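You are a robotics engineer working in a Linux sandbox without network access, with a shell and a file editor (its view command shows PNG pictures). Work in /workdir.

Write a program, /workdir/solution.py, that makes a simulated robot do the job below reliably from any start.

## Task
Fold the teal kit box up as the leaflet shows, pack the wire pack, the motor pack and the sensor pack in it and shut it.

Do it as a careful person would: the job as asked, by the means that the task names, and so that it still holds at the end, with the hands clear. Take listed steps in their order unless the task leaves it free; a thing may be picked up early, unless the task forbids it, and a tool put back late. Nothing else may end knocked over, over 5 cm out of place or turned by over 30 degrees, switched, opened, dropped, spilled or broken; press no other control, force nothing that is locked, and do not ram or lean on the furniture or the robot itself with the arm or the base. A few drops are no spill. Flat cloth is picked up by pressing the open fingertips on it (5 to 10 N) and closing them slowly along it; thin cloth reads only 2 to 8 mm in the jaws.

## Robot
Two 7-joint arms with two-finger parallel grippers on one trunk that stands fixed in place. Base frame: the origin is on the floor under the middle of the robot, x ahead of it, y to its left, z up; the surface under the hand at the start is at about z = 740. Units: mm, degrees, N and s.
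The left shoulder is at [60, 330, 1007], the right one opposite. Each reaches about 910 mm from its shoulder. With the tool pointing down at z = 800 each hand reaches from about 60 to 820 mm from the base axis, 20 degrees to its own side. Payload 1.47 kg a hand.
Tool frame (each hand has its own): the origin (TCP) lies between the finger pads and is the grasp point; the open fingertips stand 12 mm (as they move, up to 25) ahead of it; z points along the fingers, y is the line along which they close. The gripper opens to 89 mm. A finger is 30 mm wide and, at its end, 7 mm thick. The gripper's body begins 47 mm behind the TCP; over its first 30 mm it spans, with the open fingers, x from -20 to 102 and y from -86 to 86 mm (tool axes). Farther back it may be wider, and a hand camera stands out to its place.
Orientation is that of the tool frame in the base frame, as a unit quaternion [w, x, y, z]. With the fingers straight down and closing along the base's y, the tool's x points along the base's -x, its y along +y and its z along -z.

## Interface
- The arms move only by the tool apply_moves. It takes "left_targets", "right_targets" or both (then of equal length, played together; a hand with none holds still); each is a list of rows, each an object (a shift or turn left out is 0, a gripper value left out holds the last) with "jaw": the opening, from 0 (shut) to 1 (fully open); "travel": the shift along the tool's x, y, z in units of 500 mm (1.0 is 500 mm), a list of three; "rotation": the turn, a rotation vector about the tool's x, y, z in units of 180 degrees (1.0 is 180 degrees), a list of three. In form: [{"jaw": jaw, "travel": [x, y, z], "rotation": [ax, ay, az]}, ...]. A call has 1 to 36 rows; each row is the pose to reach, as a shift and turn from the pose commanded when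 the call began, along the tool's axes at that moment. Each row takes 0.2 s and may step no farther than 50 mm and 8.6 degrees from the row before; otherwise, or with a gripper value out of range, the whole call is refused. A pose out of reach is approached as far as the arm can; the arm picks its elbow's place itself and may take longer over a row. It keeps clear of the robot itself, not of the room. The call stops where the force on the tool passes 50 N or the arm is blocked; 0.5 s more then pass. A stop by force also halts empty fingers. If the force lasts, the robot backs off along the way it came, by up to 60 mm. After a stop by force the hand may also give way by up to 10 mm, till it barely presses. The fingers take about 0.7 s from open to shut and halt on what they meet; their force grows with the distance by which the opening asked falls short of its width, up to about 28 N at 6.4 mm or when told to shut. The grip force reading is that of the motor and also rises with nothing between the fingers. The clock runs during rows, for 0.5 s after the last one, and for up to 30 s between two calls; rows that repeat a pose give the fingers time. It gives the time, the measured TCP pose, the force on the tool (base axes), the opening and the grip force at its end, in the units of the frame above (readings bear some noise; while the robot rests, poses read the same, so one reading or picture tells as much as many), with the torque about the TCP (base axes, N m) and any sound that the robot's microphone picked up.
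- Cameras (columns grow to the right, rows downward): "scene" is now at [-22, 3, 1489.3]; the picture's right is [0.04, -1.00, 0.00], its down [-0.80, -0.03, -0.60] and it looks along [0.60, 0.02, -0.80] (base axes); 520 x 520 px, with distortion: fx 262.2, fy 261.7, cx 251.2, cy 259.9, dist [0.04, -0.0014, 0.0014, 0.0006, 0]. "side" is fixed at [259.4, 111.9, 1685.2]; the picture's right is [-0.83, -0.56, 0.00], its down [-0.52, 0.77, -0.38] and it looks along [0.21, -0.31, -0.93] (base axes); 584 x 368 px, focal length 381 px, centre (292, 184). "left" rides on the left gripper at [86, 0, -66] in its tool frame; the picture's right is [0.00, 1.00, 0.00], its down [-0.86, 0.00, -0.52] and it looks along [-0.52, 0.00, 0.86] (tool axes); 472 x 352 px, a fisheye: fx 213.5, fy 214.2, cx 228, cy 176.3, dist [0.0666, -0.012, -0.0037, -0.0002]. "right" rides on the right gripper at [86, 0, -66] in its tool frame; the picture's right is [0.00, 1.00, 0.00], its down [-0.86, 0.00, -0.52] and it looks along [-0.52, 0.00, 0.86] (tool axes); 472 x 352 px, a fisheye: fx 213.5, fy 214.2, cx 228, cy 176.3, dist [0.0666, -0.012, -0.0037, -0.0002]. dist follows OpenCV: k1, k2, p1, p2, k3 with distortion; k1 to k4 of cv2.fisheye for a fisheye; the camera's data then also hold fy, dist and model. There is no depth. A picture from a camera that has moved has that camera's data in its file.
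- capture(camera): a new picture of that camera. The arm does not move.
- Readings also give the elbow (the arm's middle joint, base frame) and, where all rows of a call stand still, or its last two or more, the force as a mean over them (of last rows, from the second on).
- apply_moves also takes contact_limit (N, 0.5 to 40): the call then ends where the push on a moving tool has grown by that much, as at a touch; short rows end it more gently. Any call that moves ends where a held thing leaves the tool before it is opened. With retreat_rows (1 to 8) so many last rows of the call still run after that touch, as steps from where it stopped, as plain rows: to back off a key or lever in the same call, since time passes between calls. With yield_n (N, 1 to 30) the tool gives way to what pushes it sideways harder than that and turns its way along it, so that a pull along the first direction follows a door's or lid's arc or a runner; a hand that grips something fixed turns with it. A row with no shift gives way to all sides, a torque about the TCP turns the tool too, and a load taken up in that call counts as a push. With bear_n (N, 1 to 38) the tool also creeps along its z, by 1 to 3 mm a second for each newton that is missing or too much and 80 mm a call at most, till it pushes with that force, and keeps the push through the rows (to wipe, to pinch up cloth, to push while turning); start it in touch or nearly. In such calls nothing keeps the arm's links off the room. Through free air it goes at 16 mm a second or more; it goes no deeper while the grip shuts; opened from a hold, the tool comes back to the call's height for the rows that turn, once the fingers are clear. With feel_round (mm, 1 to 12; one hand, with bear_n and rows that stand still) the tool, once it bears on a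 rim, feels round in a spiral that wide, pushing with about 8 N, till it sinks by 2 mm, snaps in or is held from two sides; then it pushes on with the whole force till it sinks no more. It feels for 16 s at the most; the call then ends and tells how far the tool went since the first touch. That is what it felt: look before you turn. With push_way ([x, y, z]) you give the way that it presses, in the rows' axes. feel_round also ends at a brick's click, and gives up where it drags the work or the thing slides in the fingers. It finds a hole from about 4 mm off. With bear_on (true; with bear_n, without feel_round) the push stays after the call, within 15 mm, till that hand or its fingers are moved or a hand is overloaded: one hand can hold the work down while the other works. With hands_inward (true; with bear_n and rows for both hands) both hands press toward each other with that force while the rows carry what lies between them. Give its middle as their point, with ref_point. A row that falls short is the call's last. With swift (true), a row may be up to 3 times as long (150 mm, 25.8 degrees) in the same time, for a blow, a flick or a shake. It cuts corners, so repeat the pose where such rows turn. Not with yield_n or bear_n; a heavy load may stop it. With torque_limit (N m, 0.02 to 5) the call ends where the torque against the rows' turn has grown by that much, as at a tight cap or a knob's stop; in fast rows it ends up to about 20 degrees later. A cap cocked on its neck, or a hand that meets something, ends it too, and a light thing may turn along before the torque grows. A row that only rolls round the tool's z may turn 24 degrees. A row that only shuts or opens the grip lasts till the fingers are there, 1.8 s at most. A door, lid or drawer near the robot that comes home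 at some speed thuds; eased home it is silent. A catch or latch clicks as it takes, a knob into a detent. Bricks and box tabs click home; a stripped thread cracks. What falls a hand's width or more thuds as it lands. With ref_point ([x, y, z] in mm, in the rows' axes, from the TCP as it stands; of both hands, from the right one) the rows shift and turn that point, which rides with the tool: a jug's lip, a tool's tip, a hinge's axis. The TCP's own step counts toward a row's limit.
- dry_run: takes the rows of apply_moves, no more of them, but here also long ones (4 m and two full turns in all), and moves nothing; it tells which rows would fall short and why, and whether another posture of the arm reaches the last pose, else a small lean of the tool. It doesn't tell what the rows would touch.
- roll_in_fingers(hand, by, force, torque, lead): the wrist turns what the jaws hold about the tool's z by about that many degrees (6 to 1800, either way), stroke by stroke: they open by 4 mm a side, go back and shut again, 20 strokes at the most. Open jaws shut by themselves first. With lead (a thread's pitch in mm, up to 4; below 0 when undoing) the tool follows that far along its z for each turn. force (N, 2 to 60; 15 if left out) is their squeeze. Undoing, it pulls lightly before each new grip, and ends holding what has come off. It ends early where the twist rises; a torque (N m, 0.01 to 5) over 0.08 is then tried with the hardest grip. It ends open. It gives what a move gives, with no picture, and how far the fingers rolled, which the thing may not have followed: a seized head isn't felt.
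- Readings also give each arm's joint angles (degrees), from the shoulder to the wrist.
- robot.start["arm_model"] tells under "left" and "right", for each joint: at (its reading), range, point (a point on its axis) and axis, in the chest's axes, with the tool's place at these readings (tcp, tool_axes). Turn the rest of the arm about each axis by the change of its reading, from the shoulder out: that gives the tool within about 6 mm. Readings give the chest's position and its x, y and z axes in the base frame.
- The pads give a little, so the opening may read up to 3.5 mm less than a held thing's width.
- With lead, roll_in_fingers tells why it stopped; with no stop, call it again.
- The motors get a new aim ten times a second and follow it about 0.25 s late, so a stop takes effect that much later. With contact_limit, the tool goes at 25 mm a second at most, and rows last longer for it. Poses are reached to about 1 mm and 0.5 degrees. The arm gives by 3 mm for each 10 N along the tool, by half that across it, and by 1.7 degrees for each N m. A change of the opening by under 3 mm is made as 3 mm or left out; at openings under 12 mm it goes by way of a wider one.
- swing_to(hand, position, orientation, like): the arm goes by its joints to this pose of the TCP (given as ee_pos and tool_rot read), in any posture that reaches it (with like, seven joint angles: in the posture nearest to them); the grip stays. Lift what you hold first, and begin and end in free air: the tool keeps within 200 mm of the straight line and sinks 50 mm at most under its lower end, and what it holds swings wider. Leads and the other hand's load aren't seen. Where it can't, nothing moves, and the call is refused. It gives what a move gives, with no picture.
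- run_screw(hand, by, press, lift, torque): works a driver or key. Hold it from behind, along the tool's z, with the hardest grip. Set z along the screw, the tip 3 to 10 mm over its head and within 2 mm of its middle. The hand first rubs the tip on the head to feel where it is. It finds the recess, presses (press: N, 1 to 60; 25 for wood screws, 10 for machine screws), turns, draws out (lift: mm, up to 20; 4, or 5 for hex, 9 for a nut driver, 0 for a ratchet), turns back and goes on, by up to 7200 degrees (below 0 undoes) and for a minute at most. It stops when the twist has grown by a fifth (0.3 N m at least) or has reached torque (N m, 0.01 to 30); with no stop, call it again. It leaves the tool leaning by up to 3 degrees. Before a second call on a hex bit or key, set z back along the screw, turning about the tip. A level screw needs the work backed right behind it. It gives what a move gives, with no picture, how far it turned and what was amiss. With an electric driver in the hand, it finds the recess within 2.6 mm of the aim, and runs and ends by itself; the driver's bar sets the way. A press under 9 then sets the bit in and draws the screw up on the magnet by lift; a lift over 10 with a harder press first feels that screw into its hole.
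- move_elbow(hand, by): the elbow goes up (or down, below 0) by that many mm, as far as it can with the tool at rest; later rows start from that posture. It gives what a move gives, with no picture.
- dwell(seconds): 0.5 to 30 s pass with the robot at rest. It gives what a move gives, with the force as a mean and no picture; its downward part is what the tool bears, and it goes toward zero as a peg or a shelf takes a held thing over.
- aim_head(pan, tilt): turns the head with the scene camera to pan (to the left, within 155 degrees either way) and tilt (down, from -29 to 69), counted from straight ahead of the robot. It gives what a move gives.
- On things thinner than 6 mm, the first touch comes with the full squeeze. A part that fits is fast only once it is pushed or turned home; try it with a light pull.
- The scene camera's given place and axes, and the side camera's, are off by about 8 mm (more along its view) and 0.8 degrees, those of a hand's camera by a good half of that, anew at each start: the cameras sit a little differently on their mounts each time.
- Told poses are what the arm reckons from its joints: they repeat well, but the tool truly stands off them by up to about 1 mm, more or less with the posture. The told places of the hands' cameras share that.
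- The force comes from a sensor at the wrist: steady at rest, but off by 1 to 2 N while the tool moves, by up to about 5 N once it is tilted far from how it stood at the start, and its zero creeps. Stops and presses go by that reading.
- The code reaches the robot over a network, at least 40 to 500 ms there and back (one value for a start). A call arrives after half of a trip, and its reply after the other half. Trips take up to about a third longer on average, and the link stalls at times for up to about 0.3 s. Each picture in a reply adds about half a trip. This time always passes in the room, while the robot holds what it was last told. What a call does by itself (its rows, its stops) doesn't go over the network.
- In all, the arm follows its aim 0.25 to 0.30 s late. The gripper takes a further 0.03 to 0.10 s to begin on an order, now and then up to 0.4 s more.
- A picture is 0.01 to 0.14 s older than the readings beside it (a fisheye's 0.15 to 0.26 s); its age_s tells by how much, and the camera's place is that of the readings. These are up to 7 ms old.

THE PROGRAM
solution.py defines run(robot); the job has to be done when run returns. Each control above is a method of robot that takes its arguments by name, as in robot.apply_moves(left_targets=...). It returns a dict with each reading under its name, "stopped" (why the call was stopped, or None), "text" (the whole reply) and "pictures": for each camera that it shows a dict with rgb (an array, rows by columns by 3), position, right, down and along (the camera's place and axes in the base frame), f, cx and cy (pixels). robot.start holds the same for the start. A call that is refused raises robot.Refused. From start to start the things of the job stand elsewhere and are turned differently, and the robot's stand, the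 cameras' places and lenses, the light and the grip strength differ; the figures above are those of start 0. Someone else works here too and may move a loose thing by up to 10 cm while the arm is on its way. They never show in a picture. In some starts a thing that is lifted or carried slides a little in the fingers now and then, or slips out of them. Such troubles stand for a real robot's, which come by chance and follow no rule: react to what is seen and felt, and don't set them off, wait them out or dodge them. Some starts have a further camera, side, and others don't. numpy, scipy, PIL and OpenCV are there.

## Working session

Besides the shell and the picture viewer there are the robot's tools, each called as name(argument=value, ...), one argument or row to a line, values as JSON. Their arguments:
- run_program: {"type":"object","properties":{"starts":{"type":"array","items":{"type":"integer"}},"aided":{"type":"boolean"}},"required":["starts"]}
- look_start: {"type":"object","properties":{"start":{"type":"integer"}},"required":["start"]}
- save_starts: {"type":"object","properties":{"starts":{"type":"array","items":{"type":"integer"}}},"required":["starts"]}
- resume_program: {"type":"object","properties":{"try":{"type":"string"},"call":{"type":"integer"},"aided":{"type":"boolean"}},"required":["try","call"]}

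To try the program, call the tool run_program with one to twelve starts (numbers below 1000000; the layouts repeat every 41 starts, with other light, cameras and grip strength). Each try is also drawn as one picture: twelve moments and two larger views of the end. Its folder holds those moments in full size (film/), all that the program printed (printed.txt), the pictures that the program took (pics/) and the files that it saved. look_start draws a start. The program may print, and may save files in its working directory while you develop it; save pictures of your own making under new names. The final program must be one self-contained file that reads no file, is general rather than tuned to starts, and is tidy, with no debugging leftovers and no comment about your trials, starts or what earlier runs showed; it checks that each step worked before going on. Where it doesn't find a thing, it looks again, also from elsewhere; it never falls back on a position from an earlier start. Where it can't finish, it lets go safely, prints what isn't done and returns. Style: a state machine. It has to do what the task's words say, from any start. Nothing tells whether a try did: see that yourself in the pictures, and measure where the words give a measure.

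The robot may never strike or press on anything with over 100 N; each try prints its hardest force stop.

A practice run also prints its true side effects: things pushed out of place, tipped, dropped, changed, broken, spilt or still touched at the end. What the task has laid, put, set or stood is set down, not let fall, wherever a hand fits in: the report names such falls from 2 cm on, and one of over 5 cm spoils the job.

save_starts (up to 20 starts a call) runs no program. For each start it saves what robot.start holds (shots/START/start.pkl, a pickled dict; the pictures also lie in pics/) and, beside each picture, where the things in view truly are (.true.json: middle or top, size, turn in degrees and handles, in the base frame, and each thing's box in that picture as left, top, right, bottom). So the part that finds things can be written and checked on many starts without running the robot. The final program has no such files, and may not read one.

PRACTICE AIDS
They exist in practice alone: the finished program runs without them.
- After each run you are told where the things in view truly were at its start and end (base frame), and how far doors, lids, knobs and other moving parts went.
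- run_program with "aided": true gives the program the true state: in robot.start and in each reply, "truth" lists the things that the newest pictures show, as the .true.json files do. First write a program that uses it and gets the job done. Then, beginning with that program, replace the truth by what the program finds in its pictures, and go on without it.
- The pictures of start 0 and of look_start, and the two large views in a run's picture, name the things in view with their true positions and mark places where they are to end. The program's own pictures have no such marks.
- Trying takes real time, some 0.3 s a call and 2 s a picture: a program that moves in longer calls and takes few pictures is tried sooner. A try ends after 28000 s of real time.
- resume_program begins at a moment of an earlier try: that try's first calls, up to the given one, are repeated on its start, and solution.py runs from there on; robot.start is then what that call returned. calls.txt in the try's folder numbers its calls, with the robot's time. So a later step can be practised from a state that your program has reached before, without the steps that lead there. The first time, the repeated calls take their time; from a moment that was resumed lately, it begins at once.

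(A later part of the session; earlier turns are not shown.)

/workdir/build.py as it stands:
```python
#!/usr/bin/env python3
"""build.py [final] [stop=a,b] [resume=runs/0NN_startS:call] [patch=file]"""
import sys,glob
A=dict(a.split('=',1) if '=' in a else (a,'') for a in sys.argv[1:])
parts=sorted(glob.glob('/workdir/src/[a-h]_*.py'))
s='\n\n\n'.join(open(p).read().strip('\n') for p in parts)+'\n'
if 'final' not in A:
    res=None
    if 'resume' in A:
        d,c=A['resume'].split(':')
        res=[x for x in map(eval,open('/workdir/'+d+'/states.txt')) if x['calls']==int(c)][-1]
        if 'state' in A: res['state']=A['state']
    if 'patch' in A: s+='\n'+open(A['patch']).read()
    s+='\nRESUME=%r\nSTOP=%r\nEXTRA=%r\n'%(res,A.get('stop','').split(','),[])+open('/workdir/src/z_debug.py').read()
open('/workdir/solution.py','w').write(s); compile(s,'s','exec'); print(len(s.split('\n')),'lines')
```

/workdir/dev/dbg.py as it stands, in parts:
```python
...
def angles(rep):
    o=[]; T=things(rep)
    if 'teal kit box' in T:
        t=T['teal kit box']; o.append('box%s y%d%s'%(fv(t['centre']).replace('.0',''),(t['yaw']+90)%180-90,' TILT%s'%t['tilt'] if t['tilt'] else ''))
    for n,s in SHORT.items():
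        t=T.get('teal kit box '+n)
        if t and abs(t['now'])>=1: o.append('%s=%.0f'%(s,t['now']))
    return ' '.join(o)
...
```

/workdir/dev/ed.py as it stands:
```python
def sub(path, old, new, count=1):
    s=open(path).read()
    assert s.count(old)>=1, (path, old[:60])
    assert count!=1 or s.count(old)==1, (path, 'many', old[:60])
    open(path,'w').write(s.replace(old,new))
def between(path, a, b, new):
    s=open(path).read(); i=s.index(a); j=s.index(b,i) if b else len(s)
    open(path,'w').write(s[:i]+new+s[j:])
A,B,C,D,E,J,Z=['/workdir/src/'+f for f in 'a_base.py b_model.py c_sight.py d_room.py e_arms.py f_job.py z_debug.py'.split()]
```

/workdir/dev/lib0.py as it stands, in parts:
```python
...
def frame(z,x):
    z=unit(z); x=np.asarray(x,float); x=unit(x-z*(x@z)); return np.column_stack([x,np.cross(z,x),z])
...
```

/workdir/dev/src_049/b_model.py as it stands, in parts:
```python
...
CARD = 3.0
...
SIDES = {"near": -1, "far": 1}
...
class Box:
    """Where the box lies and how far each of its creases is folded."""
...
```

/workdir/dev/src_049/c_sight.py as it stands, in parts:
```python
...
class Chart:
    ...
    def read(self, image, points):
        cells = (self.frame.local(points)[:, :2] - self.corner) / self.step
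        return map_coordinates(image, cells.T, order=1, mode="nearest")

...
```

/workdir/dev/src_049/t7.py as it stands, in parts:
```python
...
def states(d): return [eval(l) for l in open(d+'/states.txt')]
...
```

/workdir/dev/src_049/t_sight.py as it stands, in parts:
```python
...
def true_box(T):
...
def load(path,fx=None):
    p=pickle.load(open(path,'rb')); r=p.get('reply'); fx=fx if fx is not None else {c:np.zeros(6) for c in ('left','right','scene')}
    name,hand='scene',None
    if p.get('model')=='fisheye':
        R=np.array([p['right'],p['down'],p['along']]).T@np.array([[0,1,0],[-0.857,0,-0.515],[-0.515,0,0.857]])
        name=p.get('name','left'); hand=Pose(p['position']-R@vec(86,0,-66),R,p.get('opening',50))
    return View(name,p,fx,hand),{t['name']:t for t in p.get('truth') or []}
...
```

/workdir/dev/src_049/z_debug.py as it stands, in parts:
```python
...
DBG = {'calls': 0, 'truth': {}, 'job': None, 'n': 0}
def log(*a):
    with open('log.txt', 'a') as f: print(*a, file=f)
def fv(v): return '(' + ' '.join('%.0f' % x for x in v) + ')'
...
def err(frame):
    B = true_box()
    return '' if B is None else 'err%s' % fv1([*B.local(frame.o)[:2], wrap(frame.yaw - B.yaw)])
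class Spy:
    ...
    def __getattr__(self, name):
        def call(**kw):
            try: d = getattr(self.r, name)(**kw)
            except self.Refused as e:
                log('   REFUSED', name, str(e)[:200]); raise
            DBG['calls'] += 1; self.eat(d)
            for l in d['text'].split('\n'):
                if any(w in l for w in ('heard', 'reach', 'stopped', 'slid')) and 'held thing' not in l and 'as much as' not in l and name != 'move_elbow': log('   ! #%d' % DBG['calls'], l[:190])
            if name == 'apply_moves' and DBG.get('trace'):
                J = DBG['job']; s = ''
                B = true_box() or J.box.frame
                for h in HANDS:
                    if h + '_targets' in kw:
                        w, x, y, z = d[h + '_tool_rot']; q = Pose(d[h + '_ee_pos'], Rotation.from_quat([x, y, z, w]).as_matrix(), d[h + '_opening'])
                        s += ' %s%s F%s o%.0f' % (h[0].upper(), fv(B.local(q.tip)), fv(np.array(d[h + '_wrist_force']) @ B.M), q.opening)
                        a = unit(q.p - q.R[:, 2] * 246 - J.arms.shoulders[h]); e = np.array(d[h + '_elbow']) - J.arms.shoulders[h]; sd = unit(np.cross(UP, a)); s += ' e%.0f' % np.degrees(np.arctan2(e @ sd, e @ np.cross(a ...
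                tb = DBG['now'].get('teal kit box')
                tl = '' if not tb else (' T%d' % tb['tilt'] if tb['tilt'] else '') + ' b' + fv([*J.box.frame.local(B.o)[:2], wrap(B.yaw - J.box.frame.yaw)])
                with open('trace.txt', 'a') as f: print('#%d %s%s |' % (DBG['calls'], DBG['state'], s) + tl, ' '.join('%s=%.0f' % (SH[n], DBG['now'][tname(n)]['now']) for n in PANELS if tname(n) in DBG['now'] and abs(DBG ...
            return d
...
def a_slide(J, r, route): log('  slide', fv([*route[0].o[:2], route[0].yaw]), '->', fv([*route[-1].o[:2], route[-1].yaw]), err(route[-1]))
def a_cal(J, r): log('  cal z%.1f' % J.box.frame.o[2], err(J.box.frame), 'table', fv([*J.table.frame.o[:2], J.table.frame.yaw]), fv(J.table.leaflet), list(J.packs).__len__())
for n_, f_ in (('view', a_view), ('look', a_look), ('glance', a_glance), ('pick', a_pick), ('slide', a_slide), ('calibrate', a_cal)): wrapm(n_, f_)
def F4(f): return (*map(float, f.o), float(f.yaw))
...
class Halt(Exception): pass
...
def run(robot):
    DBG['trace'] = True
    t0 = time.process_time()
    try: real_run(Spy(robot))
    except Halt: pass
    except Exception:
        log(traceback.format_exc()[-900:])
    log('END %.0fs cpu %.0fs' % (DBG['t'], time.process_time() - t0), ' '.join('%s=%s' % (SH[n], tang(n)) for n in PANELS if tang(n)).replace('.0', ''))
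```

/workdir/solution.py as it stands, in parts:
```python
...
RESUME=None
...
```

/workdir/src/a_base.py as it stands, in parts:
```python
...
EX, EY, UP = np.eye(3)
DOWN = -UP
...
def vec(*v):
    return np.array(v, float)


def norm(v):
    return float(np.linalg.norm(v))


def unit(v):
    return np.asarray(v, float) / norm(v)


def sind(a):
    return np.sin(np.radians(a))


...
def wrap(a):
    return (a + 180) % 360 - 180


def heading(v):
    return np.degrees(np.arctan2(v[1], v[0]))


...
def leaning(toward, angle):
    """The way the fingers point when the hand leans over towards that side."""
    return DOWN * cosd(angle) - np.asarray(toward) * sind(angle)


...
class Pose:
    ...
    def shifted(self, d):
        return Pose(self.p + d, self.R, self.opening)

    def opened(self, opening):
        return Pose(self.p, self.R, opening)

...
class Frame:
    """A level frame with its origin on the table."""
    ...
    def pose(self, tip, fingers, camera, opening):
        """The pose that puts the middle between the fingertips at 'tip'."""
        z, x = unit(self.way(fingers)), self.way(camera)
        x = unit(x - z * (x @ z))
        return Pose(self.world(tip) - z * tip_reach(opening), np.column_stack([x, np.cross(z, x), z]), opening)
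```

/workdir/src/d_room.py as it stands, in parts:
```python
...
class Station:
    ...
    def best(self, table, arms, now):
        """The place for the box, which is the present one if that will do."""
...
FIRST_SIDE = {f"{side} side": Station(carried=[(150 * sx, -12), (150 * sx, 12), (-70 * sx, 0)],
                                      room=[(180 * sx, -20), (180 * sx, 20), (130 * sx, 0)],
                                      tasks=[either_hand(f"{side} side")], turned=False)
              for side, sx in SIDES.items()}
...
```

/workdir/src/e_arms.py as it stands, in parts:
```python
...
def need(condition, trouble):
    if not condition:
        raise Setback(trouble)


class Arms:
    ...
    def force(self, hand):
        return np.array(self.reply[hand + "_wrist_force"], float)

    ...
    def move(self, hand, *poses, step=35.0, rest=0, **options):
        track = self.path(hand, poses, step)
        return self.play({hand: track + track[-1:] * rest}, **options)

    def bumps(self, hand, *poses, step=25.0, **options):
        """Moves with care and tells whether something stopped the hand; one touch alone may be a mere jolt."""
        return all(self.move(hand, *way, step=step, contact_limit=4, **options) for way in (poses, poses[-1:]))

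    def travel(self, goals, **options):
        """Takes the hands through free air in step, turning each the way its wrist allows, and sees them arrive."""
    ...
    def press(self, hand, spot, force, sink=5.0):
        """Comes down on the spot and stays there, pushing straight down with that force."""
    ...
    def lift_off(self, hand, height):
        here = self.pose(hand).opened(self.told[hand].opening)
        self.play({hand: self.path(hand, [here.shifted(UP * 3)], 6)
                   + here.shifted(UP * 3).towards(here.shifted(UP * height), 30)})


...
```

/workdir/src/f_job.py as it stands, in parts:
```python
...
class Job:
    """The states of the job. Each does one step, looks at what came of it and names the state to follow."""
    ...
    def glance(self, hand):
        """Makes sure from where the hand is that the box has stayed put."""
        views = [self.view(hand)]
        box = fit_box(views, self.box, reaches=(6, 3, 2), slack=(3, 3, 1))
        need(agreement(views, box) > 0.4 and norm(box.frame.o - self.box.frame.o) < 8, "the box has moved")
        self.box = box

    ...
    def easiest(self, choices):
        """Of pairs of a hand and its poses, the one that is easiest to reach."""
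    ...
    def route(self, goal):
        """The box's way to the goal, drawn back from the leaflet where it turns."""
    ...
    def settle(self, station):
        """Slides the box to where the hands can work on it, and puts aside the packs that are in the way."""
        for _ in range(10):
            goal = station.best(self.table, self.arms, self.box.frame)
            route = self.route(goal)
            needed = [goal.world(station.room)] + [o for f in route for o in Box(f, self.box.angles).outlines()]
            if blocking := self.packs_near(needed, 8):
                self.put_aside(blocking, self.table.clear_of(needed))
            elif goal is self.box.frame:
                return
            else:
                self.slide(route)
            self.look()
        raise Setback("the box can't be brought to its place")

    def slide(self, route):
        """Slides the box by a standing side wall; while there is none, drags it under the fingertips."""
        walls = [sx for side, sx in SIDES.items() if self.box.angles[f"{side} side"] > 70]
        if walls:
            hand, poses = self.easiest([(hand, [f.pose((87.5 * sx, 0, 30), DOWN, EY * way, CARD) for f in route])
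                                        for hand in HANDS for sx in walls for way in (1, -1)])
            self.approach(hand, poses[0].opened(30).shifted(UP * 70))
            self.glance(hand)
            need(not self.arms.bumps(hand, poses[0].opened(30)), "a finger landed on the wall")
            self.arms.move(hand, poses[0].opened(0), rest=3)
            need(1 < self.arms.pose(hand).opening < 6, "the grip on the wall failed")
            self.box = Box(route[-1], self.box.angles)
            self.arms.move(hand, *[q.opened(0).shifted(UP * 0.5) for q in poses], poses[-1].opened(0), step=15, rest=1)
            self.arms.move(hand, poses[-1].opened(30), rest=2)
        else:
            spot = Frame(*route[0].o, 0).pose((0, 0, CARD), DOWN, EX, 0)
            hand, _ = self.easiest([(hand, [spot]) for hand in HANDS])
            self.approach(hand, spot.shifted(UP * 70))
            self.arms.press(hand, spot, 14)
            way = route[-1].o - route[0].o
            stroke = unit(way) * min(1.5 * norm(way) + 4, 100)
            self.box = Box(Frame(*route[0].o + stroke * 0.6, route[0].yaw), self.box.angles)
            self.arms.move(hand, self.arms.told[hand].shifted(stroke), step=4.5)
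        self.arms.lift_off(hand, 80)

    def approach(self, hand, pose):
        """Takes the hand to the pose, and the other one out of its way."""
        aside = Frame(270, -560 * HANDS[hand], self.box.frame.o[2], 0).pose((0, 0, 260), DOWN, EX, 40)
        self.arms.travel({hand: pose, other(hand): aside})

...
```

```bash
cd /workdir && ./T 051_start113 122 148 'NS' b; echo; ./T 051_start103 33 56 'NS|FS' b;  ./T 051_start103 64 68 'NS|FS' b; sed -n 1,12p runs/051_start103/log.txt | cut -c1-140
```

```text
#123 L(62 -1 10) F(1 0 1) o0 e-13 b(0 1 0) 
#124 L(62 -1 7) F(0 0 0) o0 e-15 b(0 1 0) 
#125 L(61 -1 4) F(-2 2 17) o0 e-24 b(0 1 0) 
#126 L(61 -1 4) F(-1 0 26) o0 e-28 b(0 1 0) 
#127 L(61 0 4) F(0 0 32) o0 e-28 b(0 1 0) 
#128 L(61 -1 4) F(0 0 36) o0 e-28 b(0 1 0) 
#129 R(-120 -1 102) F(0 0 0) o45 e5 b(0 1 0) 
#131 R(-122 0 7) F(0 0 0) o45 e0 b(0 -1 0) 
#132 R(-121 1 3) F(-1 0 4) o45 e0 b(0 -1 0) 
#133 R(-120 2 3) F(-2 -1 4) o45 e0 b(0 -1 0) 
#134 R(-120 0 3) F(0 0 0) o45 e0 b(0 -1 0) 
#135 R(-120 1 3) F(1 -1 2) o45 e0 b(0 -1 0) 
#136 R(-114 1 3) F(-2 0 2) o45 e0 b(0 -1 0) 
#137 R(-113 1 3) F(-8 2 1) o46 e0 b(0 -1 0) 
#138 R(-113 1 3) F(-12 1 4) o47 e0 b(0 -1 0) 
#139 R(-113 1 12) F(-9 2 -1) o46 e0 b(1 -1 0) NS=10
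#140 R(-110 1 21) F(-10 0 0) o47 e1 b(1 -1 0) NS=21
#141 R(-105 1 29) F(-12 -1 3) o47 e1 b(1 -1 0) NS=31
#142 R(-99 1 37) F(-12 0 6) o47 e1 b(1 -1 0) NS=42
#143 R(-99 1 37) F(-12 0 6) o47 e1 b(1 -1 0) NS=42
#144 R(-99 1 37) F(-11 -1 6) o47 e1 b(1 -1 0) NS=43
#145 R(-114 2 23) F(0 0 0) o45 e1 b(1 -1 0) NS=20
#146 R(-144 2 27) F(0 0 0) o45 e3 b(1 -1 0) NS=20
#147 R(-164 2 0) F(-7 0 7) o1 e5 b(1 -1 0) NS=20
#148 L(60 0 149) F(1 0 0) o0 e-26 b(1 -1 0) NS=20

#34 L(217 800 261) F(0 0 0) o40 e6 R(1 1 74) F(0 0 0) o0 e-1 b(1 0 0) 
#35 R(-1 -1 11) F(0 0 0) o0 e0 b(1 0 0) 
#36 R(-1 -1 7) F(0 0 0) o0 e0 b(1 0 0) 
#37 R(-1 0 3) F(-3 -1 12) o0 e0 b(1 0 0) 
#38 R(-2 5 3) F(0 0 1) o0 e0 b(-17 -41 -1) 
#39 R(-1 5 150) F(0 -1 0) o0 e0 b(-17 -41 -1) 
#40 L(204 788 261) F(0 0 0) o40 e6 R(-2 4 256) F(0 0 0) o0 e0 b(-17 -41 -1) 
#41 L(260 592 330) F(0 0 0) o40 e-7 R(-41 -148 329) F(0 0 0) o40 e-9 b(-17 -41 -1) 
#46 L(-39 93 179) F(0 0 0) o20 e21 R(-1 -164 180) F(0 0 0) o22 e1 b(2 -1 0) 
#49 L(203 789 259) F(0 0 0) o40 e27 R(0 1 73) F(0 -1 0) o0 e4 b(1 0 0) 
#50 R(-2 1 9) F(0 0 0) o0 e1 b(1 0 0) 
#51 R(-2 1 7) F(0 0 0) o0 e0 b(1 0 0) 
#52 R(-2 0 3) F(-2 0 12) o0 e0 b(1 0 -1) 
#53 R(-2 0 3) F(-1 0 14) o0 e0 b(1 0 -1) 
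#54 R(-2 10 3) F(0 0 0) o0 e-1 b(-2 -14 -1) 
#55 R(-2 9 150) F(0 0 0) o0 e6 b(-2 -14 -1) 
#56 L(177 761 259) F(0 0 0) o40 e27 R(-2 9 256) F(0 0 0) o0 e8 b(-2 -14 -1) 
#65 L(58 171 129) F(0 0 0) o45 e7 R(-63 -1 82) F(0 0 0) o0 e10 b(1 0 0) 
#68 R(-63 -1 10) F(0 0 0) o0 e5 b(1 0 0) 
survey #0 0s
calibrate #6 14s
  cal z739.7 err(-0.9 0.3 0.3) table (233 143 0) (332 -720 -256) 3
fold_sides #33 73s
   ! #38 stopped in row 7 (right hand): the force on the tool passed its limit at 50 N (the readings are from after the stop); the commanded
  SETBACK #38 stopped in row 7 (right hand): the force on the tool passed its limit at 50 N (the readings are from after the stop); the comm
recover #38 89s
  look #48 (380 -247 23) err(-1.2 -0.1 0.3) ag0.99 
fold_sides #48 106s
   ! #54 stopped in row 12 (right hand): the force on the tool passed its limit at 50 N (the readings are from after the stop); the commande
  SETBACK #54 stopped in row 12 (right hand): the force on the tool passed its limit at 50 N (the readings are from after the stop); the com
recover #54 125s
```

```bash
cd /workdir && cat > dev/pdrag.py <<'E'
def fs(self):
    arms = self.arms; hand = 'right'
    self.approach(hand, Frame(*self.box.frame.o, 0).pose((0, 0, 70), DOWN, EX, 0))
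    for lean, N, step, opening, cam in ((0,14,4.5,0,0),(20,14,4.5,0,0),(0,8,4.5,0,0),(0,14,2.2,0,0),(0,14,4.5,50,0),(20,10,4.5,0,1),(30,12,8,0,0),(0,14,4.5,0,1)):
        for way in (EY, -EY):
            B0 = true_box(); f = Frame(*B0.o[:2], self.box.frame.o[2], 0)
            camera = EX if not cam else -EY
            spot = f.pose((0, 0, CARD + (15 if cam else 7) * sind(lean)), leaning(way, lean), camera, opening)
            stop = ''
            try:
                arms.travel({hand: spot.shifted(UP * 25)})
                arms.press(hand, spot, N); p0 = arms.pose(hand).p; F0 = arms.force(hand)
                arms.move(hand, arms.told[hand].shifted(way * 70), step=step)
            except Setback as e: stop = str(e)[:30]
            B1 = true_box()
            log((lean, N, step, opening, cam), way[1], 'hand', fv(arms.pose(hand).p - p0), 'box', fv([*(B1.o - B0.o)[:2], wrap(B1.yaw - B0.yaw)]), fv(F0), fv(arms.force(hand)), stop)
            arms.lift_off(hand, 25)
    raise Halt()
Job.fold_sides = fs
E
./build.py resume=runs/051_start103:33 patch=dev/pdrag.py
```

```text
1860 lines
```

resume_program(
  try="051_start103",
  call=33,
  aided=true,
)

```text
start 103: the program ran to its end; ended at 314 s after 117 calls; force stops 0; side effects: none; picture: runs/052_start103/film.png
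truly, at the start (base frame, mm): teal kit box middle [377.0, -262.0, 741.0], turned -157.0 degrees; wire pack middle [336.0, 66.0, 749.0], turned -146.0 degrees; teal kit box inside top [378.0, -264.0, 743.0], turned -157.0 degrees; motor pack middle [455.0, 6.0, 751.0], turned 161.0 degrees; sensor pack middle [631.0, 22.0, 749.0], turned -63.0 degrees; teal kit box front wall middle [340.0, -172.0, 741.0], turned to -0.0 degrees (shut 90.0, open 0.0); teal kit box left side middle [481.0, -219.0, 741.0], turned to -0.0 degrees (shut 90.0, open 0.0); teal kit box back wall middle [415.0, -352.0, 741.0], turned to -0.0 degrees (shut 90.0, open 0.0); teal kit box wall top middle [329.0, -146.0, 741.0], turned to -0.0 degrees (shut 90.0, open 0.0); teal kit box right side middle [274.0, -305.0, 741.0], turned to -0.0 degrees (shut 90.0, open 0.0); teal kit box left front ear middle [443.0, -129.0, 741.0], turned to -0.0 degrees (shut 90.0, open 0.0); teal kit box left back ear middle [518.0, -308.0, 741.0], turned to 0.0 degrees (shut 90.0, open 0.0); teal kit box inner wall middle [318.0, -119.0, 741.0], turned to -0.0 degrees (shut 90.0, open 0.0); teal kit box right front ear middle [236.0, -215.0, 741.0], turned to -0.0 degrees (shut 90.0, open 0.0); teal kit box right back ear middle [311.0, -394.0, 741.0], turned to 0.0 degrees (shut 90.0, open 0.0); teal kit box lid middle [450.0, -437.0, 741.0], turned to -0.0 degrees (shut 90.0, open 0.0)
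truly, at the end (base frame, mm): teal kit box middle [409.0, -279.0, 741.0], turned -160.0 degrees; wire pack middle [336.0, 66.0, 749.0], turned -146.0 degrees; teal kit box inside top [409.0, -280.0, 743.0], turned -160.0 degrees; motor pack middle [455.0, 6.0, 751.0], turned 161.0 degrees; sensor pack middle [631.0, 22.0, 749.0], turned -63.0 degrees; teal kit box back wall middle [442.0, -370.0, 742.0], turned to 0.0 degrees (shut 90.0, open 0.0); teal kit box right side middle [303.0, -317.0, 742.0], turned to 0.5 degrees (shut 90.0, open 0.0); teal kit box front wall middle [375.0, -187.0, 742.0], turned to 0.0 degrees (shut 90.0, open 0.0); teal kit box left side middle [514.0, -240.0, 742.0], turned to 0.3 degrees (shut 90.0, open 0.0); teal kit box wall top middle [365.0, -160.0, 742.0], turned to 0.0 degrees (shut 90.0, open 0.0); teal kit box right back ear middle [336.0, -408.0, 742.0], turned to 0.3 degrees (shut 90.0, open 0.0); teal kit box left back ear middle [547.0, -331.0, 742.0], turned to 0.3 degrees (shut 90.0, open 0.0); teal kit box right front ear middle [270.0, -226.0, 742.0], turned to 0.0 degrees (shut 90.0, open 0.0); teal kit box left front ear middle [480.0, -149.0, 742.0], turned to 0.0 degrees (shut 90.0, open 0.0); teal kit box inner wall middle [356.0, -134.0, 742.0], turned to 0.0 degrees (shut 90.0, open 0.0); teal kit box lid middle [473.0, -457.0, 742.0], turned to -0.0 degrees (shut 90.0, open 0.0)
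truly, parts that move: teal kit box front wall turns from 90 (shut) to 0 (open) degrees: -0 at the start, -0 to 0.1 on the way, 0 at the end; teal kit box left side turns from 90 (shut) to 0 (open) degrees: -0 at the start, -0 to 0.3 on the way, 0.3 at the end; teal kit box back wall turns from 90 (shut) to 0 (open) degrees: -0 at the start, -0 to -0 on the way, 0 at the end; teal kit box wall top turns from 90 (shut) to 0 (open) degrees: -0 at the start, -0 to -0 on the way, 0 at the end; teal kit box right side turns from 90 (shut) to 0 (open) degrees: -0 at the start, -0 to 0.5 on the way, 0.5 at the end; teal kit box left front ear turns from 90 (shut) to 0 (open) degrees: -0 at the start, -0 to -0 on the way, 0 at the end; teal kit box left back ear turns from 90 (shut) to 0 (open) degrees: 0 at the start, 0 to 0.3 on the way, 0.3 at the end; teal kit box inner wall turns from 90 (shut) to 0 (open) degrees: -0 at the start, -0 to -0 on the way, 0 at the end
```

```bash
cd /workdir && cat runs/052_start103/log.txt | cut -c1-140
```

```text
fold_sides #33 73s
(0, 14, 4.5, 0, 0) 1.0 hand (-0 69 0) box (4 54 -1) (0 -2 13) (0 -6 15) 
(0, 14, 4.5, 0, 0) -1.0 hand (-0 -68 0) box (4 -54 2) (0 -0 12) (-1 5 13) 
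(20, 14, 4.5, 0, 0) 1.0 hand (0 68 0) box (1 52 -1) (-1 -2 15) (0 -6 15) 
(20, 14, 4.5, 0, 0) -1.0 hand (0 -68 -0) box (1 -56 1) (-1 0 14) (0 5 13) 
(0, 8, 4.5, 0, 0) 1.0 hand (-1 69 0) box (5 51 -1) (-2 1 7) (-0 -4 9) 
(0, 8, 4.5, 0, 0) -1.0 hand (-0 -70 -0) box (4 -52 0) (-0 -1 8) (-0 3 10) 
(0, 14, 2.2, 0, 0) 1.0 hand (-1 67 0) box (4 52 -1) (-2 2 13) (-0 -6 15) 
(0, 14, 2.2, 0, 0) -1.0 hand (0 -68 0) box (4 -54 0) (-0 -2 12) (-0 5 13) 
(0, 14, 4.5, 50, 0) 1.0 hand (-1 69 -0) box (-0 47 -1) (-0 -0 12) (-0 -5 13) 
(0, 14, 4.5, 50, 0) -1.0 hand (0 -68 -0) box (1 -44 1) (-0 -0 12) (-0 4 12) 
(20, 10, 4.5, 0, 1) 1.0 hand (1 68 0) box (3 51 -1) (-3 -2 10) (0 -4 10) 
(20, 10, 4.5, 0, 1) -1.0 hand (-0 -69 0) box (-0 -55 0) (0 -0 8) (0 4 9) 
(30, 12, 8, 0, 0) 1.0 hand (-1 67 -0) box (1 52 -1) (-0 -1 11) (-0 -4 12) 
(30, 12, 8, 0, 0) -1.0 hand (0 -68 0) box (0 -56 0) (-0 1 11) (1 4 12) 
(0, 14, 4.5, 0, 1) 1.0 hand (-0 68 0) box (4 56 -1) (-1 0 13) (-1 -5 14) 
(0, 14, 4.5, 0, 1) -1.0 hand (0 -68 0) box (3 -57 -0) (-1 1 13) (-0 5 13) 
END 314s cpu 0s NS=0.5 NBE=0.3 FS=0.3 FBE=0.3
```

```bash
cd /workdir && grep -n "" runs/051_start103/calls.txt | sed -n 36,41p | cut -c1-260; cat > dev/pdrag.py <<'E'
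def fs(self):
    arms = self.arms; hand = 'right'
    home = self.box.frame
    goal = FIRST_SIDE['far side'].best(self.table, arms, home); log(fv(goal.o - home.o))
    for lean, N, step in ((0,14,4.5),(0,14,4.5),(0,14,4.5),(20,14,4.5),(20,14,4.5),(0,8,4.5),(0,8,4.5)):
        for way in (unit(goal.o - home.o), -unit(goal.o - home.o)):
            B0 = true_box() if lean or N<14 or way[1] < 0 else (true_box() if DBG.get('did') else home); DBG['did'] = 1
            f = Frame(*B0.o[:2], self.box.frame.o[2], 0)
            spot = f.pose((0, 0, CARD + 7 * sind(lean)), leaning(way, lean), EX, 0)
            stop = ''
            try:
                self.approach(hand, spot.shifted(UP * 70))
                arms.press(hand, spot, N); p0 = arms.pose(hand).p; F0 = arms.force(hand)
                arms.move(hand, arms.told[hand].shifted(way * 100), step=step)
            except Setback as e: stop = str(e)[:30]
            B1 = true_box()
            log((lean, N, step), '%.1f' % way[1], 'hand', fv(arms.pose(hand).p - p0), 'box', fv([*(B1.o - B0.o)[:2], wrap(B1.yaw - B0.yaw)]), fv(F0), fv(arms.force(hand)), stop)
            arms.lift_off(hand, 25)
    raise Halt()
Job.fold_sides = fs
E
./build.py resume=runs/051_start103:33 patch=dev/pdrag.py
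```

```text
36:36 85.1 s apply_moves
37:37 86.9 s apply_moves
38:38 89.1 s apply_moves
39:39 91.5 s apply_moves
40:40 93.5 s apply_moves
41:41 96.0 s apply_moves
1861 lines
```

resume_program(
  try="051_start103",
  call=33,
  aided=true,
)

```text
start 103: the program ran to its end; ended at 312 s after 98 calls; force stops 1, the hardest at 50 N; side effects: none; picture: runs/053_start103/film.png
truly, at the start (base frame, mm): teal kit box middle [377.0, -262.0, 741.0], turned -157.0 degrees; wire pack middle [336.0, 66.0, 749.0], turned -146.0 degrees; teal kit box inside top [378.0, -264.0, 743.0], turned -157.0 degrees; motor pack middle [455.0, 6.0, 751.0], turned 161.0 degrees; sensor pack middle [631.0, 22.0, 749.0], turned -63.0 degrees; teal kit box front wall middle [340.0, -172.0, 741.0], turned to -0.0 degrees (shut 90.0, open 0.0); teal kit box left side middle [481.0, -219.0, 741.0], turned to -0.0 degrees (shut 90.0, open 0.0); teal kit box back wall middle [415.0, -352.0, 741.0], turned to -0.0 degrees (shut 90.0, open 0.0); teal kit box wall top middle [329.0, -146.0, 741.0], turned to -0.0 degrees (shut 90.0, open 0.0); teal kit box right side middle [274.0, -305.0, 741.0], turned to -0.0 degrees (shut 90.0, open 0.0); teal kit box left front ear middle [443.0, -129.0, 741.0], turned to -0.0 degrees (shut 90.0, open 0.0); teal kit box left back ear middle [518.0, -308.0, 741.0], turned to 0.0 degrees (shut 90.0, open 0.0); teal kit box inner wall middle [318.0, -119.0, 741.0], turned to -0.0 degrees (shut 90.0, open 0.0); teal kit box right front ear middle [236.0, -215.0, 741.0], turned to -0.0 degrees (shut 90.0, open 0.0); teal kit box right back ear middle [311.0, -394.0, 741.0], turned to 0.0 degrees (shut 90.0, open 0.0); teal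 kit box lid middle [450.0, -437.0, 741.0], turned to -0.0 degrees (shut 90.0, open 0.0)
truly, at the end (base frame, mm): teal kit box middle [420.0, -313.0, 741.0], turned -164.0 degrees; wire pack middle [336.0, 66.0, 749.0], turned -146.0 degrees; teal kit box inside top [420.0, -314.0, 743.0], turned -164.0 degrees; motor pack middle [455.0, 6.0, 751.0], turned 161.0 degrees; sensor pack middle [631.0, 22.0, 749.0], turned -63.0 degrees; teal kit box back wall middle [448.0, -406.0, 741.0], turned to 0.0 degrees (shut 90.0, open 0.0); teal kit box right side middle [312.0, -345.0, 742.0], turned to 0.3 degrees (shut 90.0, open 0.0); teal kit box front wall middle [392.0, -219.0, 742.0], turned to 0.0 degrees (shut 90.0, open 0.0); teal kit box left side middle [528.0, -281.0, 742.0], turned to 0.3 degrees (shut 90.0, open 0.0); teal kit box right back ear middle [340.0, -437.0, 742.0], turned to 0.2 degrees (shut 90.0, open 0.0); teal kit box left back ear middle [555.0, -374.0, 742.0], turned to 0.3 degrees (shut 90.0, open 0.0); teal kit box wall top middle [384.0, -192.0, 742.0], turned to 0.0 degrees (shut 90.0, open 0.0); teal kit box right front ear middle [285.0, -251.0, 742.0], turned to 0.0 degrees (shut 90.0, open 0.0); teal kit box lid middle [474.0, -494.0, 741.0], turned to -0.0 degrees (shut 90.0, open 0.0); teal kit box left front ear middle [500.0, -188.0, 742.0], turned to 0.0 degrees (shut 90.0, open 0.0); teal kit box inner wall middle [376.0, -165.0, 742.0], turned to -0.0 degrees (shut 90.0, open 0.0)
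truly, parts that move: teal kit box front wall turns from 90 (shut) to 0 (open) degrees: -0 at the start, -0 to 0.1 on the way, 0 at the end; teal kit box left side turns from 90 (shut) to 0 (open) degrees: -0 at the start, -0 to 0.4 on the way, 0.3 at the end; teal kit box back wall turns from 90 (shut) to 0 (open) degrees: -0 at the start, -0 to 0.1 on the way, 0 at the end; teal kit box wall top turns from 90 (shut) to 0 (open) degrees: -0 at the start, -0 to -0 on the way, 0 at the end; teal kit box right side turns from 90 (shut) to 0 (open) degrees: -0 at the start, -0 to 0.4 on the way, 0.3 at the end; teal kit box left front ear turns from 90 (shut) to 0 (open) degrees: -0 at the start, -0 to -0 on the way, 0 at the end; teal kit box left back ear turns from 90 (shut) to 0 (open) degrees: 0 at the start, 0 to 0.3 on the way, 0.3 at the end; teal kit box inner wall turns from 90 (shut) to 0 (open) degrees: -0 at the start, -0 to -0 on the way, -0 at the end
```

```bash
cd /workdir && cat runs/053_start103/log.txt | cut -c1-140
```

```text
fold_sides #33 73s
(4 66 0)
   ! #39 stopped in row 14 (right hand): the force on the tool passed its limit at 50 N (the readings are from after the stop); the commande
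(0, 14, 4.5) 1.0 hand (4 52 0) box (8 42 -1) (-1 2 14) (-0 -0 2) stopped in row 14 (right hand)
(0, 14, 4.5) -1.0 hand (-7 -99 0) box (-0 -78 2) (1 0 12) (-1 5 12) 
(0, 14, 4.5) 1.0 hand (6 99 0) box (11 79 -2) (-1 -3 13) (-1 -6 15) 
(0, 14, 4.5) -1.0 hand (-6 -98 -0) box (-1 -77 1) (0 -2 12) (-1 5 12) 
(0, 14, 4.5) 1.0 hand (5 99 0) box (10 78 -3) (-1 -2 13) (-1 -6 14) 
(0, 14, 4.5) -1.0 hand (-6 -98 0) box (-1 -78 1) (-0 0 14) (-0 5 14) 
(20, 14, 4.5) 1.0 hand (7 98 0) box (7 73 -2) (-0 -2 13) (1 -5 12) 
(20, 14, 4.5) -1.0 hand (-7 -99 0) box (-5 -81 1) (-1 0 13) (1 5 14) 
(20, 14, 4.5) 1.0 hand (6 97 0) box (7 74 -2) (-0 -2 12) (-1 -6 16) 
(20, 14, 4.5) -1.0 hand (-7 -98 0) box (-5 -81 2) (1 1 12) (0 5 14) 
(0, 8, 4.5) 1.0 hand (5 100 0) box (10 75 -3) (-2 -1 7) (-1 -4 9) 
(0, 8, 4.5) -1.0 hand (-7 -99 -0) box (-1 -76 1) (-2 0 7) (0 4 8) 
(0, 8, 4.5) 1.0 hand (5 99 0) box (10 74 -3) (-0 -1 8) (-0 -5 12) 
(0, 8, 4.5) -1.0 hand (-7 -98 -0) box (-1 -76 1) (-2 -2 9) (0 4 10) 
END 312s cpu 0s NS=0.3 NBE=0.2 FS=0.3 FBE=0.3
```

```bash
cd /workdir && cat > dev/pdrag.py <<'E'
def fs(self):
    arms = self.arms; hand = 'right'
    home = true_box() or self.box.frame
    def drag(stroke, lean, N, step, show):
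        B0 = true_box(); way = unit(stroke)
        spot = Frame(*B0.o[:2], self.box.frame.o[2], 0).pose((0, 0, CARD + 7 * sind(lean)), leaning(way, lean), EX, 0)
        stop = ''
        try:
            self.approach(hand, spot.shifted(UP * 40))
            arms.press(hand, spot, N); p0 = arms.pose(hand).p; F0 = arms.force(hand)
            arms.move(hand, arms.told[hand].shifted(stroke), step=step)
        except Setback as e: stop = str(e)[:30]
        B1 = true_box()
        if show or stop: log((lean, N, step), fv([*B0.o[:2], B0.yaw]), 'hand', fv(arms.pose(hand).p - p0), 'box', fv([*(B1.o - B0.o)[:2], wrap(B1.yaw - B0.yaw)]), fv(F0), fv(arms.force(hand)), stop)
        arms.lift_off(hand, 25)
    self.approach(hand, Frame(*self.box.frame.o, 0).pose((0, 0, 70), DOWN, EX, 0)); home = true_box()
    for lean, N, step in ((20,14,4.5),(0,14,4.5),(20,14,4.5),(0,14,4.5),(20,14,4.5),(0,14,4.5),(20,14,4.5),(0,14,4.5)):
        drag(vec(6, 100, 0), lean, N, step, 1)
        drag((home.o - true_box().o) * [1.25, 1.25, 0], 20, 14, 4.5, 0)
    raise Halt()
Job.fold_sides = fs
E
./build.py resume=runs/051_start103:33 patch=dev/pdrag.py
```

```text
1862 lines
```

resume_program(
  try="051_start103",
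  call=33,
  aided=true,
)

```text
start 103: the program ran to its end; ended at 318 s after 113 calls; force stops 4, the hardest at 50 N; side effects: none; picture: runs/054_start103/film.png
truly, at the start (base frame, mm): teal kit box middle [377.0, -262.0, 741.0], turned -157.0 degrees; wire pack middle [336.0, 66.0, 749.0], turned -146.0 degrees; teal kit box inside top [378.0, -264.0, 743.0], turned -157.0 degrees; motor pack middle [455.0, 6.0, 751.0], turned 161.0 degrees; sensor pack middle [631.0, 22.0, 749.0], turned -63.0 degrees; teal kit box front wall middle [340.0, -172.0, 741.0], turned to -0.0 degrees (shut 90.0, open 0.0); teal kit box left side middle [481.0, -219.0, 741.0], turned to -0.0 degrees (shut 90.0, open 0.0); teal kit box back wall middle [415.0, -352.0, 741.0], turned to -0.0 degrees (shut 90.0, open 0.0); teal kit box wall top middle [329.0, -146.0, 741.0], turned to -0.0 degrees (shut 90.0, open 0.0); teal kit box right side middle [274.0, -305.0, 741.0], turned to -0.0 degrees (shut 90.0, open 0.0); teal kit box left front ear middle [443.0, -129.0, 741.0], turned to -0.0 degrees (shut 90.0, open 0.0); teal kit box left back ear middle [518.0, -308.0, 741.0], turned to 0.0 degrees (shut 90.0, open 0.0); teal kit box inner wall middle [318.0, -119.0, 741.0], turned to -0.0 degrees (shut 90.0, open 0.0); teal kit box right front ear middle [236.0, -215.0, 741.0], turned to -0.0 degrees (shut 90.0, open 0.0); teal kit box right back ear middle [311.0, -394.0, 741.0], turned to 0.0 degrees (shut 90.0, open 0.0); teal kit box lid middle [450.0, -437.0, 741.0], turned to -0.0 degrees (shut 90.0, open 0.0)
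truly, at the end (base frame, mm): teal kit box middle [378.0, -261.0, 741.0], turned -152.0 degrees; wire pack middle [336.0, 66.0, 749.0], turned -146.0 degrees; teal kit box inside top [379.0, -263.0, 743.0], turned -152.0 degrees; motor pack middle [455.0, 6.0, 751.0], turned 161.0 degrees; sensor pack middle [631.0, 22.0, 749.0], turned -63.0 degrees; teal kit box back wall middle [424.0, -347.0, 742.0], turned to 0.0 degrees (shut 90.0, open 0.0); teal kit box front wall middle [331.0, -176.0, 742.0], turned to 0.0 degrees (shut 90.0, open 0.0); teal kit box right side middle [279.0, -315.0, 742.0], turned to 0.5 degrees (shut 90.0, open 0.0); teal kit box left side middle [476.0, -208.0, 742.0], turned to 0.4 degrees (shut 90.0, open 0.0); teal kit box wall top middle [318.0, -150.0, 742.0], turned to 0.0 degrees (shut 90.0, open 0.0); teal kit box right back ear middle [325.0, -400.0, 742.0], turned to 0.5 degrees (shut 90.0, open 0.0); teal kit box right front ear middle [233.0, -229.0, 742.0], turned to 0.0 degrees (shut 90.0, open 0.0); teal kit box left back ear middle [522.0, -293.0, 742.0], turned to 0.4 degrees (shut 90.0, open 0.0); teal kit box left front ear middle [430.0, -122.0, 742.0], turned to 0.0 degrees (shut 90.0, open 0.0); teal kit box inner wall middle [304.0, -125.0, 742.0], turned to 0.0 degrees (shut 90.0, open 0.0); teal kit box lid middle [468.0, -428.0, 742.0], turned to -0.0 degrees (shut 90.0, open 0.0)
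truly, parts that move: teal kit box front wall turns from 90 (shut) to 0 (open) degrees: -0 at the start, -0 to 0.1 on the way, 0 at the end; teal kit box left side turns from 90 (shut) to 0 (open) degrees: -0 at the start, -0 to 0.4 on the way, 0.4 at the end; teal kit box back wall turns from 90 (shut) to 0 (open) degrees: -0 at the start, -0 to 0.1 on the way, 0 at the end; teal kit box wall top turns from 90 (shut) to 0 (open) degrees: -0 at the start, -0 to -0 on the way, 0 at the end; teal kit box right side turns from 90 (shut) to 0 (open) degrees: -0 at the start, -0 to 0.5 on the way, 0.5 at the end; teal kit box left front ear turns from 90 (shut) to 0 (open) degrees: -0 at the start, -0 to -0 on the way, 0 at the end; teal kit box left back ear turns from 90 (shut) to 0 (open) degrees: 0 at the start, 0 to 0.4 on the way, 0.4 at the end; teal kit box inner wall turns from 90 (shut) to 0 (open) degrees: -0 at the start, -0 to -0 on the way, 0 at the end
```

```bash
cd /workdir && grep -v "   !" runs/054_start103/log.txt | cut -c1-140
```

```text
fold_sides #33 73s
(20, 14, 4.5) (377 -262 23) hand (6 98 -0) box (7 75 -0) (-1 -2 14) (-0 -6 15) 
(0, 14, 4.5) (377 -262 24) hand (3 40 0) box (5 31 -1) (-3 -1 12) (-1 -1 3) stopped in row 11 (right hand)
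(20, 14, 4.5) (378 -260 24) hand (6 98 -0) box (7 74 -1) (-1 -2 13) (-0 -6 16) 
(0, 14, 4.5) (378 -262 26) hand (6 92 0) box (11 71 -1) (-3 1 13) (-0 -1 4) stopped in row 23 (right hand)
(20, 14, 4.5) (377 -263 26) hand (5 97 0) box (6 73 -0) (-1 -0 15) (-0 -7 17) 
(0, 14, 4.5) (378 -263 28) hand (3 68 0) box (7 52 -2) (-1 -1 14) (-0 0 0) stopped in row 18 (right hand)
(20, 14, 4.5) (377 -263 27) hand (5 97 -0) box (7 75 -1) (-2 -2 16) (0 -6 14) 
(0, 14, 4.5) (378 -264 29) hand (3 11 0) box (2 8 -0) (-3 -2 18) (-1 -1 2) stopped in row 5 (right hand):
END 318s cpu 0s NS=0.5 NBE=0.5 FS=0.4 FBE=0.4
```

```bash
cd /workdir && python3 - <<'E'
exec(open('dev/ed.py').read())
between(J,'    def slide(self, route):','    def approach(self','''    def slide(self, route):
        """Slides the box by a standing side wall."""
        walls = [sx for side, sx in SIDES.items() if self.box.angles[f"{side} side"] > 70]
        hand, poses = self.easiest([(hand, [f.pose((87.5 * sx, 0, 30), DOWN, EY * way, CARD) for f in route])
                                    for hand in HANDS for sx in walls for way in (1, -1)])
        self.approach(hand, poses[0].opened(30).shifted(UP * 70))
        self.glance(hand)
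        need(not self.arms.bumps(hand, poses[0].opened(30)), "a finger landed on the wall")
        self.arms.move(hand, poses[0].opened(0), rest=3)
        need(1 < self.arms.pose(hand).opening < 6, "the grip on the wall failed")
        self.box = Box(route[-1], self.box.angles)
        self.arms.move(hand, *[q.opened(0).shifted(UP * 0.5) for q in poses], poses[-1].opened(0), step=15, rest=1)
        self.arms.move(hand, poses[-1].opened(30), rest=2)
        self.arms.lift_off(hand, 80)

    def drag(self, goal):
        """Drags the flat blank towards the goal under the fingertips, which trail so that they don't dig in."""
        now = self.box.frame
        track = Frame(*now.o, heading(goal.o - now.o))
        stroke = track.way(EX * min(1.2 * norm(goal.o - now.o) + 10, 100))
        hand, (spot,) = self.easiest([(hand, [track.pose(UP * (CARD + 7 * sind(20)), leaning(EX, 20), EY * way, 0)])
                                      for hand in HANDS for way in (1, -1)])
        self.approach(hand, spot.shifted(UP * 70))
        self.arms.press(hand, spot, 14)
        self.box = Box(Frame(*now.o + stroke * 0.72, now.yaw), self.box.angles)
        self.arms.move(hand, self.arms.told[hand].shifted(stroke), step=4.5)
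        self.arms.lift_off(hand, 80)

''')
sub(J,'''            else:
                self.slide(route)
''','''            elif any(self.box.angles[f"{side} side"] > 70 for side in SIDES):
                self.slide(route)
            else:
                self.drag(goal)
''')
sub(Z,'''s += ' e%.0f' % np.degrees(np.arctan2(e @ sd, e @ np.cross(a, sd)))''','''s += ' e%.0f' % np.degrees(np.arctan2(e @ sd, e @ np.cross(a, sd)))
                    if DBG.get('joints'): s += ' j' + fv(d[h + '_joint angles'])''')
sub(Z,'''def a_cal(J, r):''','''def a_drag(J, r, goal): log('  slide drag ->', fv(goal.o[:2]), err(goal))
def a_cal(J, r):''')
sub(Z,"('slide', a_slide),","('slide', a_slide), ('drag', a_drag),")
sub(Z,"DBG['trace'] = True","DBG['trace'] = True; DBG['joints'] = bool(RESUME)")
E
python3 - <<'E'
import pickle
s=pickle.load(open('/workdir/shots/0/start.pkl','rb'))
print({h:s['arm_model'][h]['range'] for h in ('left','right')})
for d in ('051_start113','051_start105','051_start95','051_start103'):
    print(d,[(x['calls'],x['state']) for x in map(eval,open('/workdir/runs/%s/states.txt'%d)) if x['state'] in('fold_sides','fold_wings','recover')])
E
./T 051_start113 113 124; for s in 105 95; do grep -n "SETBACK" -B6 runs/051_start$s/log.txt | cut -c1-170; done
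```

```text
{'left': [[-175.0, 175.0], [-116.0, 118.0], [-175.0, 175.0], [-3.0, 181.0], [-175.0, 175.0], [-95.0, 178.0], [-175.0, 175.0]], 'right': [[-175.0, 175.0], [-116.0, 118.0], [-175.0, 175.0], [-3.0, 181.0], [-175.0, 175.0], [-95.0, 178.0], [-175.0, 175.0]]}
051_start113 [(34, 'fold_sides'), (81, 'fold_sides'), (147, 'recover'), (158, 'fold_sides'), (180, 'fold_sides'), (378, 'fold_wings'), (421, 'fold_wings'), (455, 'fold_wings')]
051_start105 [(34, 'fold_sides'), (70, 'fold_sides'), (143, 'fold_sides'), (330, 'fold_wings'), (350, 'recover'), (362, 'fold_wings'), (395, 'fold_wings'), (429, 'fold_wings')]
051_start95 [(33, 'fold_sides'), (68, 'fold_sides'), (159, 'fold_sides'), (341, 'fold_wings'), (363, 'recover'), (375, 'fold_wings'), (408, 'fold_wings'), (441, 'fold_wings')]
051_start103 [(33, 'fold_sides'), (38, 'recover'), (48, 'fold_sides'), (54, 'recover'), (64, 'fold_sides'), (100, 'fold_sides'), (107, 'recover'), (117, 'fold_sides'), (192, 'fold_sides'), (378, 'fold_wings'), (400, 'recover'), (412, 'fold_wings'), (446, 'fold_wings'), (480, 'fold_wings')]
#113 R(87 -1 30) F(1 0 0) o3 e2  
#114 R(87 0 30) F(0 0 0) o3 e1  
#115 R(87 0 30) F(1 0 1) o30 e1  
#116 R(87 -1 111) F(0 0 0) o30 e1  
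#117 L(1 86 178) F(1 0 0) o20 e-20 R(0 -165 180) F(1 0 0) o21 e-3  
#120 L(62 0 84) F(0 0 1) o0 e-38 R(-60 -171 130) F(0 0 0) o45 e-3  
#123 L(62 -1 10) F(1 0 1) o0 e-13  
#124 L(62 -1 7) F(0 0 0) o0 e-15  
40-  glance #332 err(0.9 0.0 -0.8) ag0.79
41-  slide (457 -149 0) -> (455 -7 0) err(0.7 -2.5 -0.4)
42-  look #340 (454 -6 1) err(-0.2 -1.3 0.2) ag0.92 
43-   ! #348 left hand out of reach, approached as far as the arm can: row 5 (row 5: the arm would meet the other arm; short by 13.0 mm and 0.0 degrees)
44-   ! #349 left hand out of reach, approached as far as the arm can: row 1 (row 1: the arm would meet the other arm; short by 21.0 mm and 1.0 degrees)
45-   ! #350 left hand out of reach, approached as far as the arm can: row 1 (row 1: the arm would meet the other arm; short by 22.0 mm and 1.0 degrees)
46:  SETBACK #350 a hand can't get to its place
42-  glance #344 err(-0.8 1.7 0.2) ag0.61
43-  slide (371 -61 -4) -> (380 -17 -4) err(1.0 -2.3 -0.4)
44-  look #353 (378 -16 -4) err(-1.0 -1.8 0.0) ag0.93 
45-   ! #361 left hand out of reach, approached as far as the arm can: row 5 (row 5: the arm would meet the other arm; short by 20.0 mm and 1.0 degrees)
46-   ! #362 left hand out of reach, approached as far as the arm can: row 1 (row 1: the arm would meet the other arm; short by 25.0 mm and 1.0 degrees)
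47-   ! #363 left hand out of reach, approached as far as the arm can: row 1 (row 1: the arm would meet the other arm; short by 25.0 mm and 1.0 degrees)
48:  SETBACK #363 a hand can't get to its place
```

```bash
cd /workdir && ./build.py resume=runs/051_start105:330 stop=recover,fold_flap
```

```text
1847 lines
```

resume_program(
  try="051_start105",
  call=330,
  aided=true,
)

```text
start 105: the program ran to its end; ended at 708 s after 21 calls; force stops 0; side effects: starter box lid is still touched; picture: runs/055_start105/film.png
truly, at the start (base frame, mm): teal kit box middle [457.0, -245.0, 741.0], turned -178.0 degrees; wire pack middle [650.0, 82.0, 749.0], turned -64.0 degrees; teal kit box inside top [457.0, -246.0, 743.0], turned -178.0 degrees; motor pack middle [400.0, 55.0, 751.0], turned 17.0 degrees; sensor pack middle [496.0, 21.0, 749.0], turned 11.0 degrees; teal kit box back wall middle [460.0, -342.0, 741.0], turned to -0.0 degrees (shut 90.0, open 0.0); teal kit box left side middle [569.0, -242.0, 741.0], turned to -0.0 degrees (shut 90.0, open 0.0); teal kit box right side middle [345.0, -248.0, 741.0], turned to -0.0 degrees (shut 90.0, open 0.0); teal kit box front wall middle [454.0, -147.0, 741.0], turned to -0.0 degrees (shut 90.0, open 0.0); teal kit box left back ear middle [572.0, -338.0, 741.0], turned to 0.0 degrees (shut 90.0, open 0.0); teal kit box right back ear middle [348.0, -344.0, 741.0], turned to 0.0 degrees (shut 90.0, open 0.0); teal kit box wall top middle [454.0, -118.0, 741.0], turned to -0.0 degrees (shut 90.0, open 0.0); teal kit box left front ear middle [566.0, -144.0, 741.0], turned to -0.0 degrees (shut 90.0, open 0.0); teal kit box right front ear middle [342.0, -150.0, 741.0], turned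 to -0.0 degrees (shut 90.0, open 0.0); teal kit box lid middle [462.0, -434.0, 741.0], turned to -0.0 degrees (shut 90.0, open 0.0); teal kit box inner wall middle [453.0, -90.0, 741.0], turned to -0.0 degrees (shut 90.0, open 0.0)
truly, at the end (base frame, mm): teal kit box middle [454.0, -5.0, 742.0], turned -180.0 degrees; wire pack middle [407.0, -6.0, 752.0], turned -89.0 degrees; teal kit box inside top [454.0, -7.0, 743.0], turned -180.0 degrees; motor pack middle [452.0, -7.0, 754.0], turned 90.0 degrees; sensor pack middle [501.0, -7.0, 752.0], turned 90.0 degrees; teal kit box left lid wing middle [556.0, -197.0, 741.0], turned to 0.3 degrees (shut 90.0, open 0.0); teal kit box lid middle [455.0, -194.0, 741.0], turned to 0.1 degrees (shut 90.0, open 0.0); teal kit box lid flap middle [455.0, -282.0, 741.0], turned to 0.2 degrees (shut 90.0, open 0.0); teal kit box back wall middle [454.0, -102.0, 741.0], turned to -0.1 degrees (shut 90.0, open 0.0); teal kit box right lid wing middle [353.0, -198.0, 742.0], turned to 0.2 degrees (shut 90.0, open 0.0); teal kit box left back ear middle [512.0, -78.0, 767.0], turned to 80.2 degrees (shut 90.0, open 0.0); teal kit box right back ear middle [396.0, -78.0, 767.0], turned to 81.5 degrees (shut 90.0, open 0.0); teal kit box right side middle [367.0, -5.0, 767.0], turned to 89.8 degrees (shut 90.0, open 0.0); teal kit box left side middle [540.0, -5.0, 767.0], turned to 90.5 degrees (shut 90.0, open 0.0); box leaflet middle [738.0, -285.0, 873.0], turned -91.0 degrees; teal kit box right front ear middle [396.0, 63.0, 767.0], turned to 89.6 degrees (shut 90.0, open 0.0)
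truly, parts that move: teal kit box back wall turns from 90 (shut) to 0 (open) degrees: -0 at the start, -0.1 to 0.3 on the way, -0.1 at the end; teal kit box left side turns from 90 (shut) to 0 (open) degrees: -0 at the start, -0 to 151.6 on the way, 90.5 at the end; teal kit box right side turns from 90 (shut) to 0 (open) degrees: -0 at the start, -0 to 147 on the way, 89.8 at the end; teal kit box front wall turns from 90 (shut) to 0 (open) degrees: -0 at the start, -0.1 to 90.7 on the way, 89.5 at the end; teal kit box left back ear turns from 90 (shut) to 0 (open) degrees: 0 at the start, -47.3 to 144.3 on the way, 80.2 at the end; teal kit box right back ear turns from 90 (shut) to 0 (open) degrees: 0 at the start, -28.8 to 144.2 on the way, 81.5 at the end; teal kit box wall top turns from 90 (shut) to 0 (open) degrees: -0 at the start, -0 to 144.3 on the way, 83 at the end; teal kit box left front ear turns from 90 (shut) to 0 (open) degrees: -0 at the start, -47.4 to 145.7 on the way, 89.6 at the end
Setback in fold_wings: a hand can't get to its place
```

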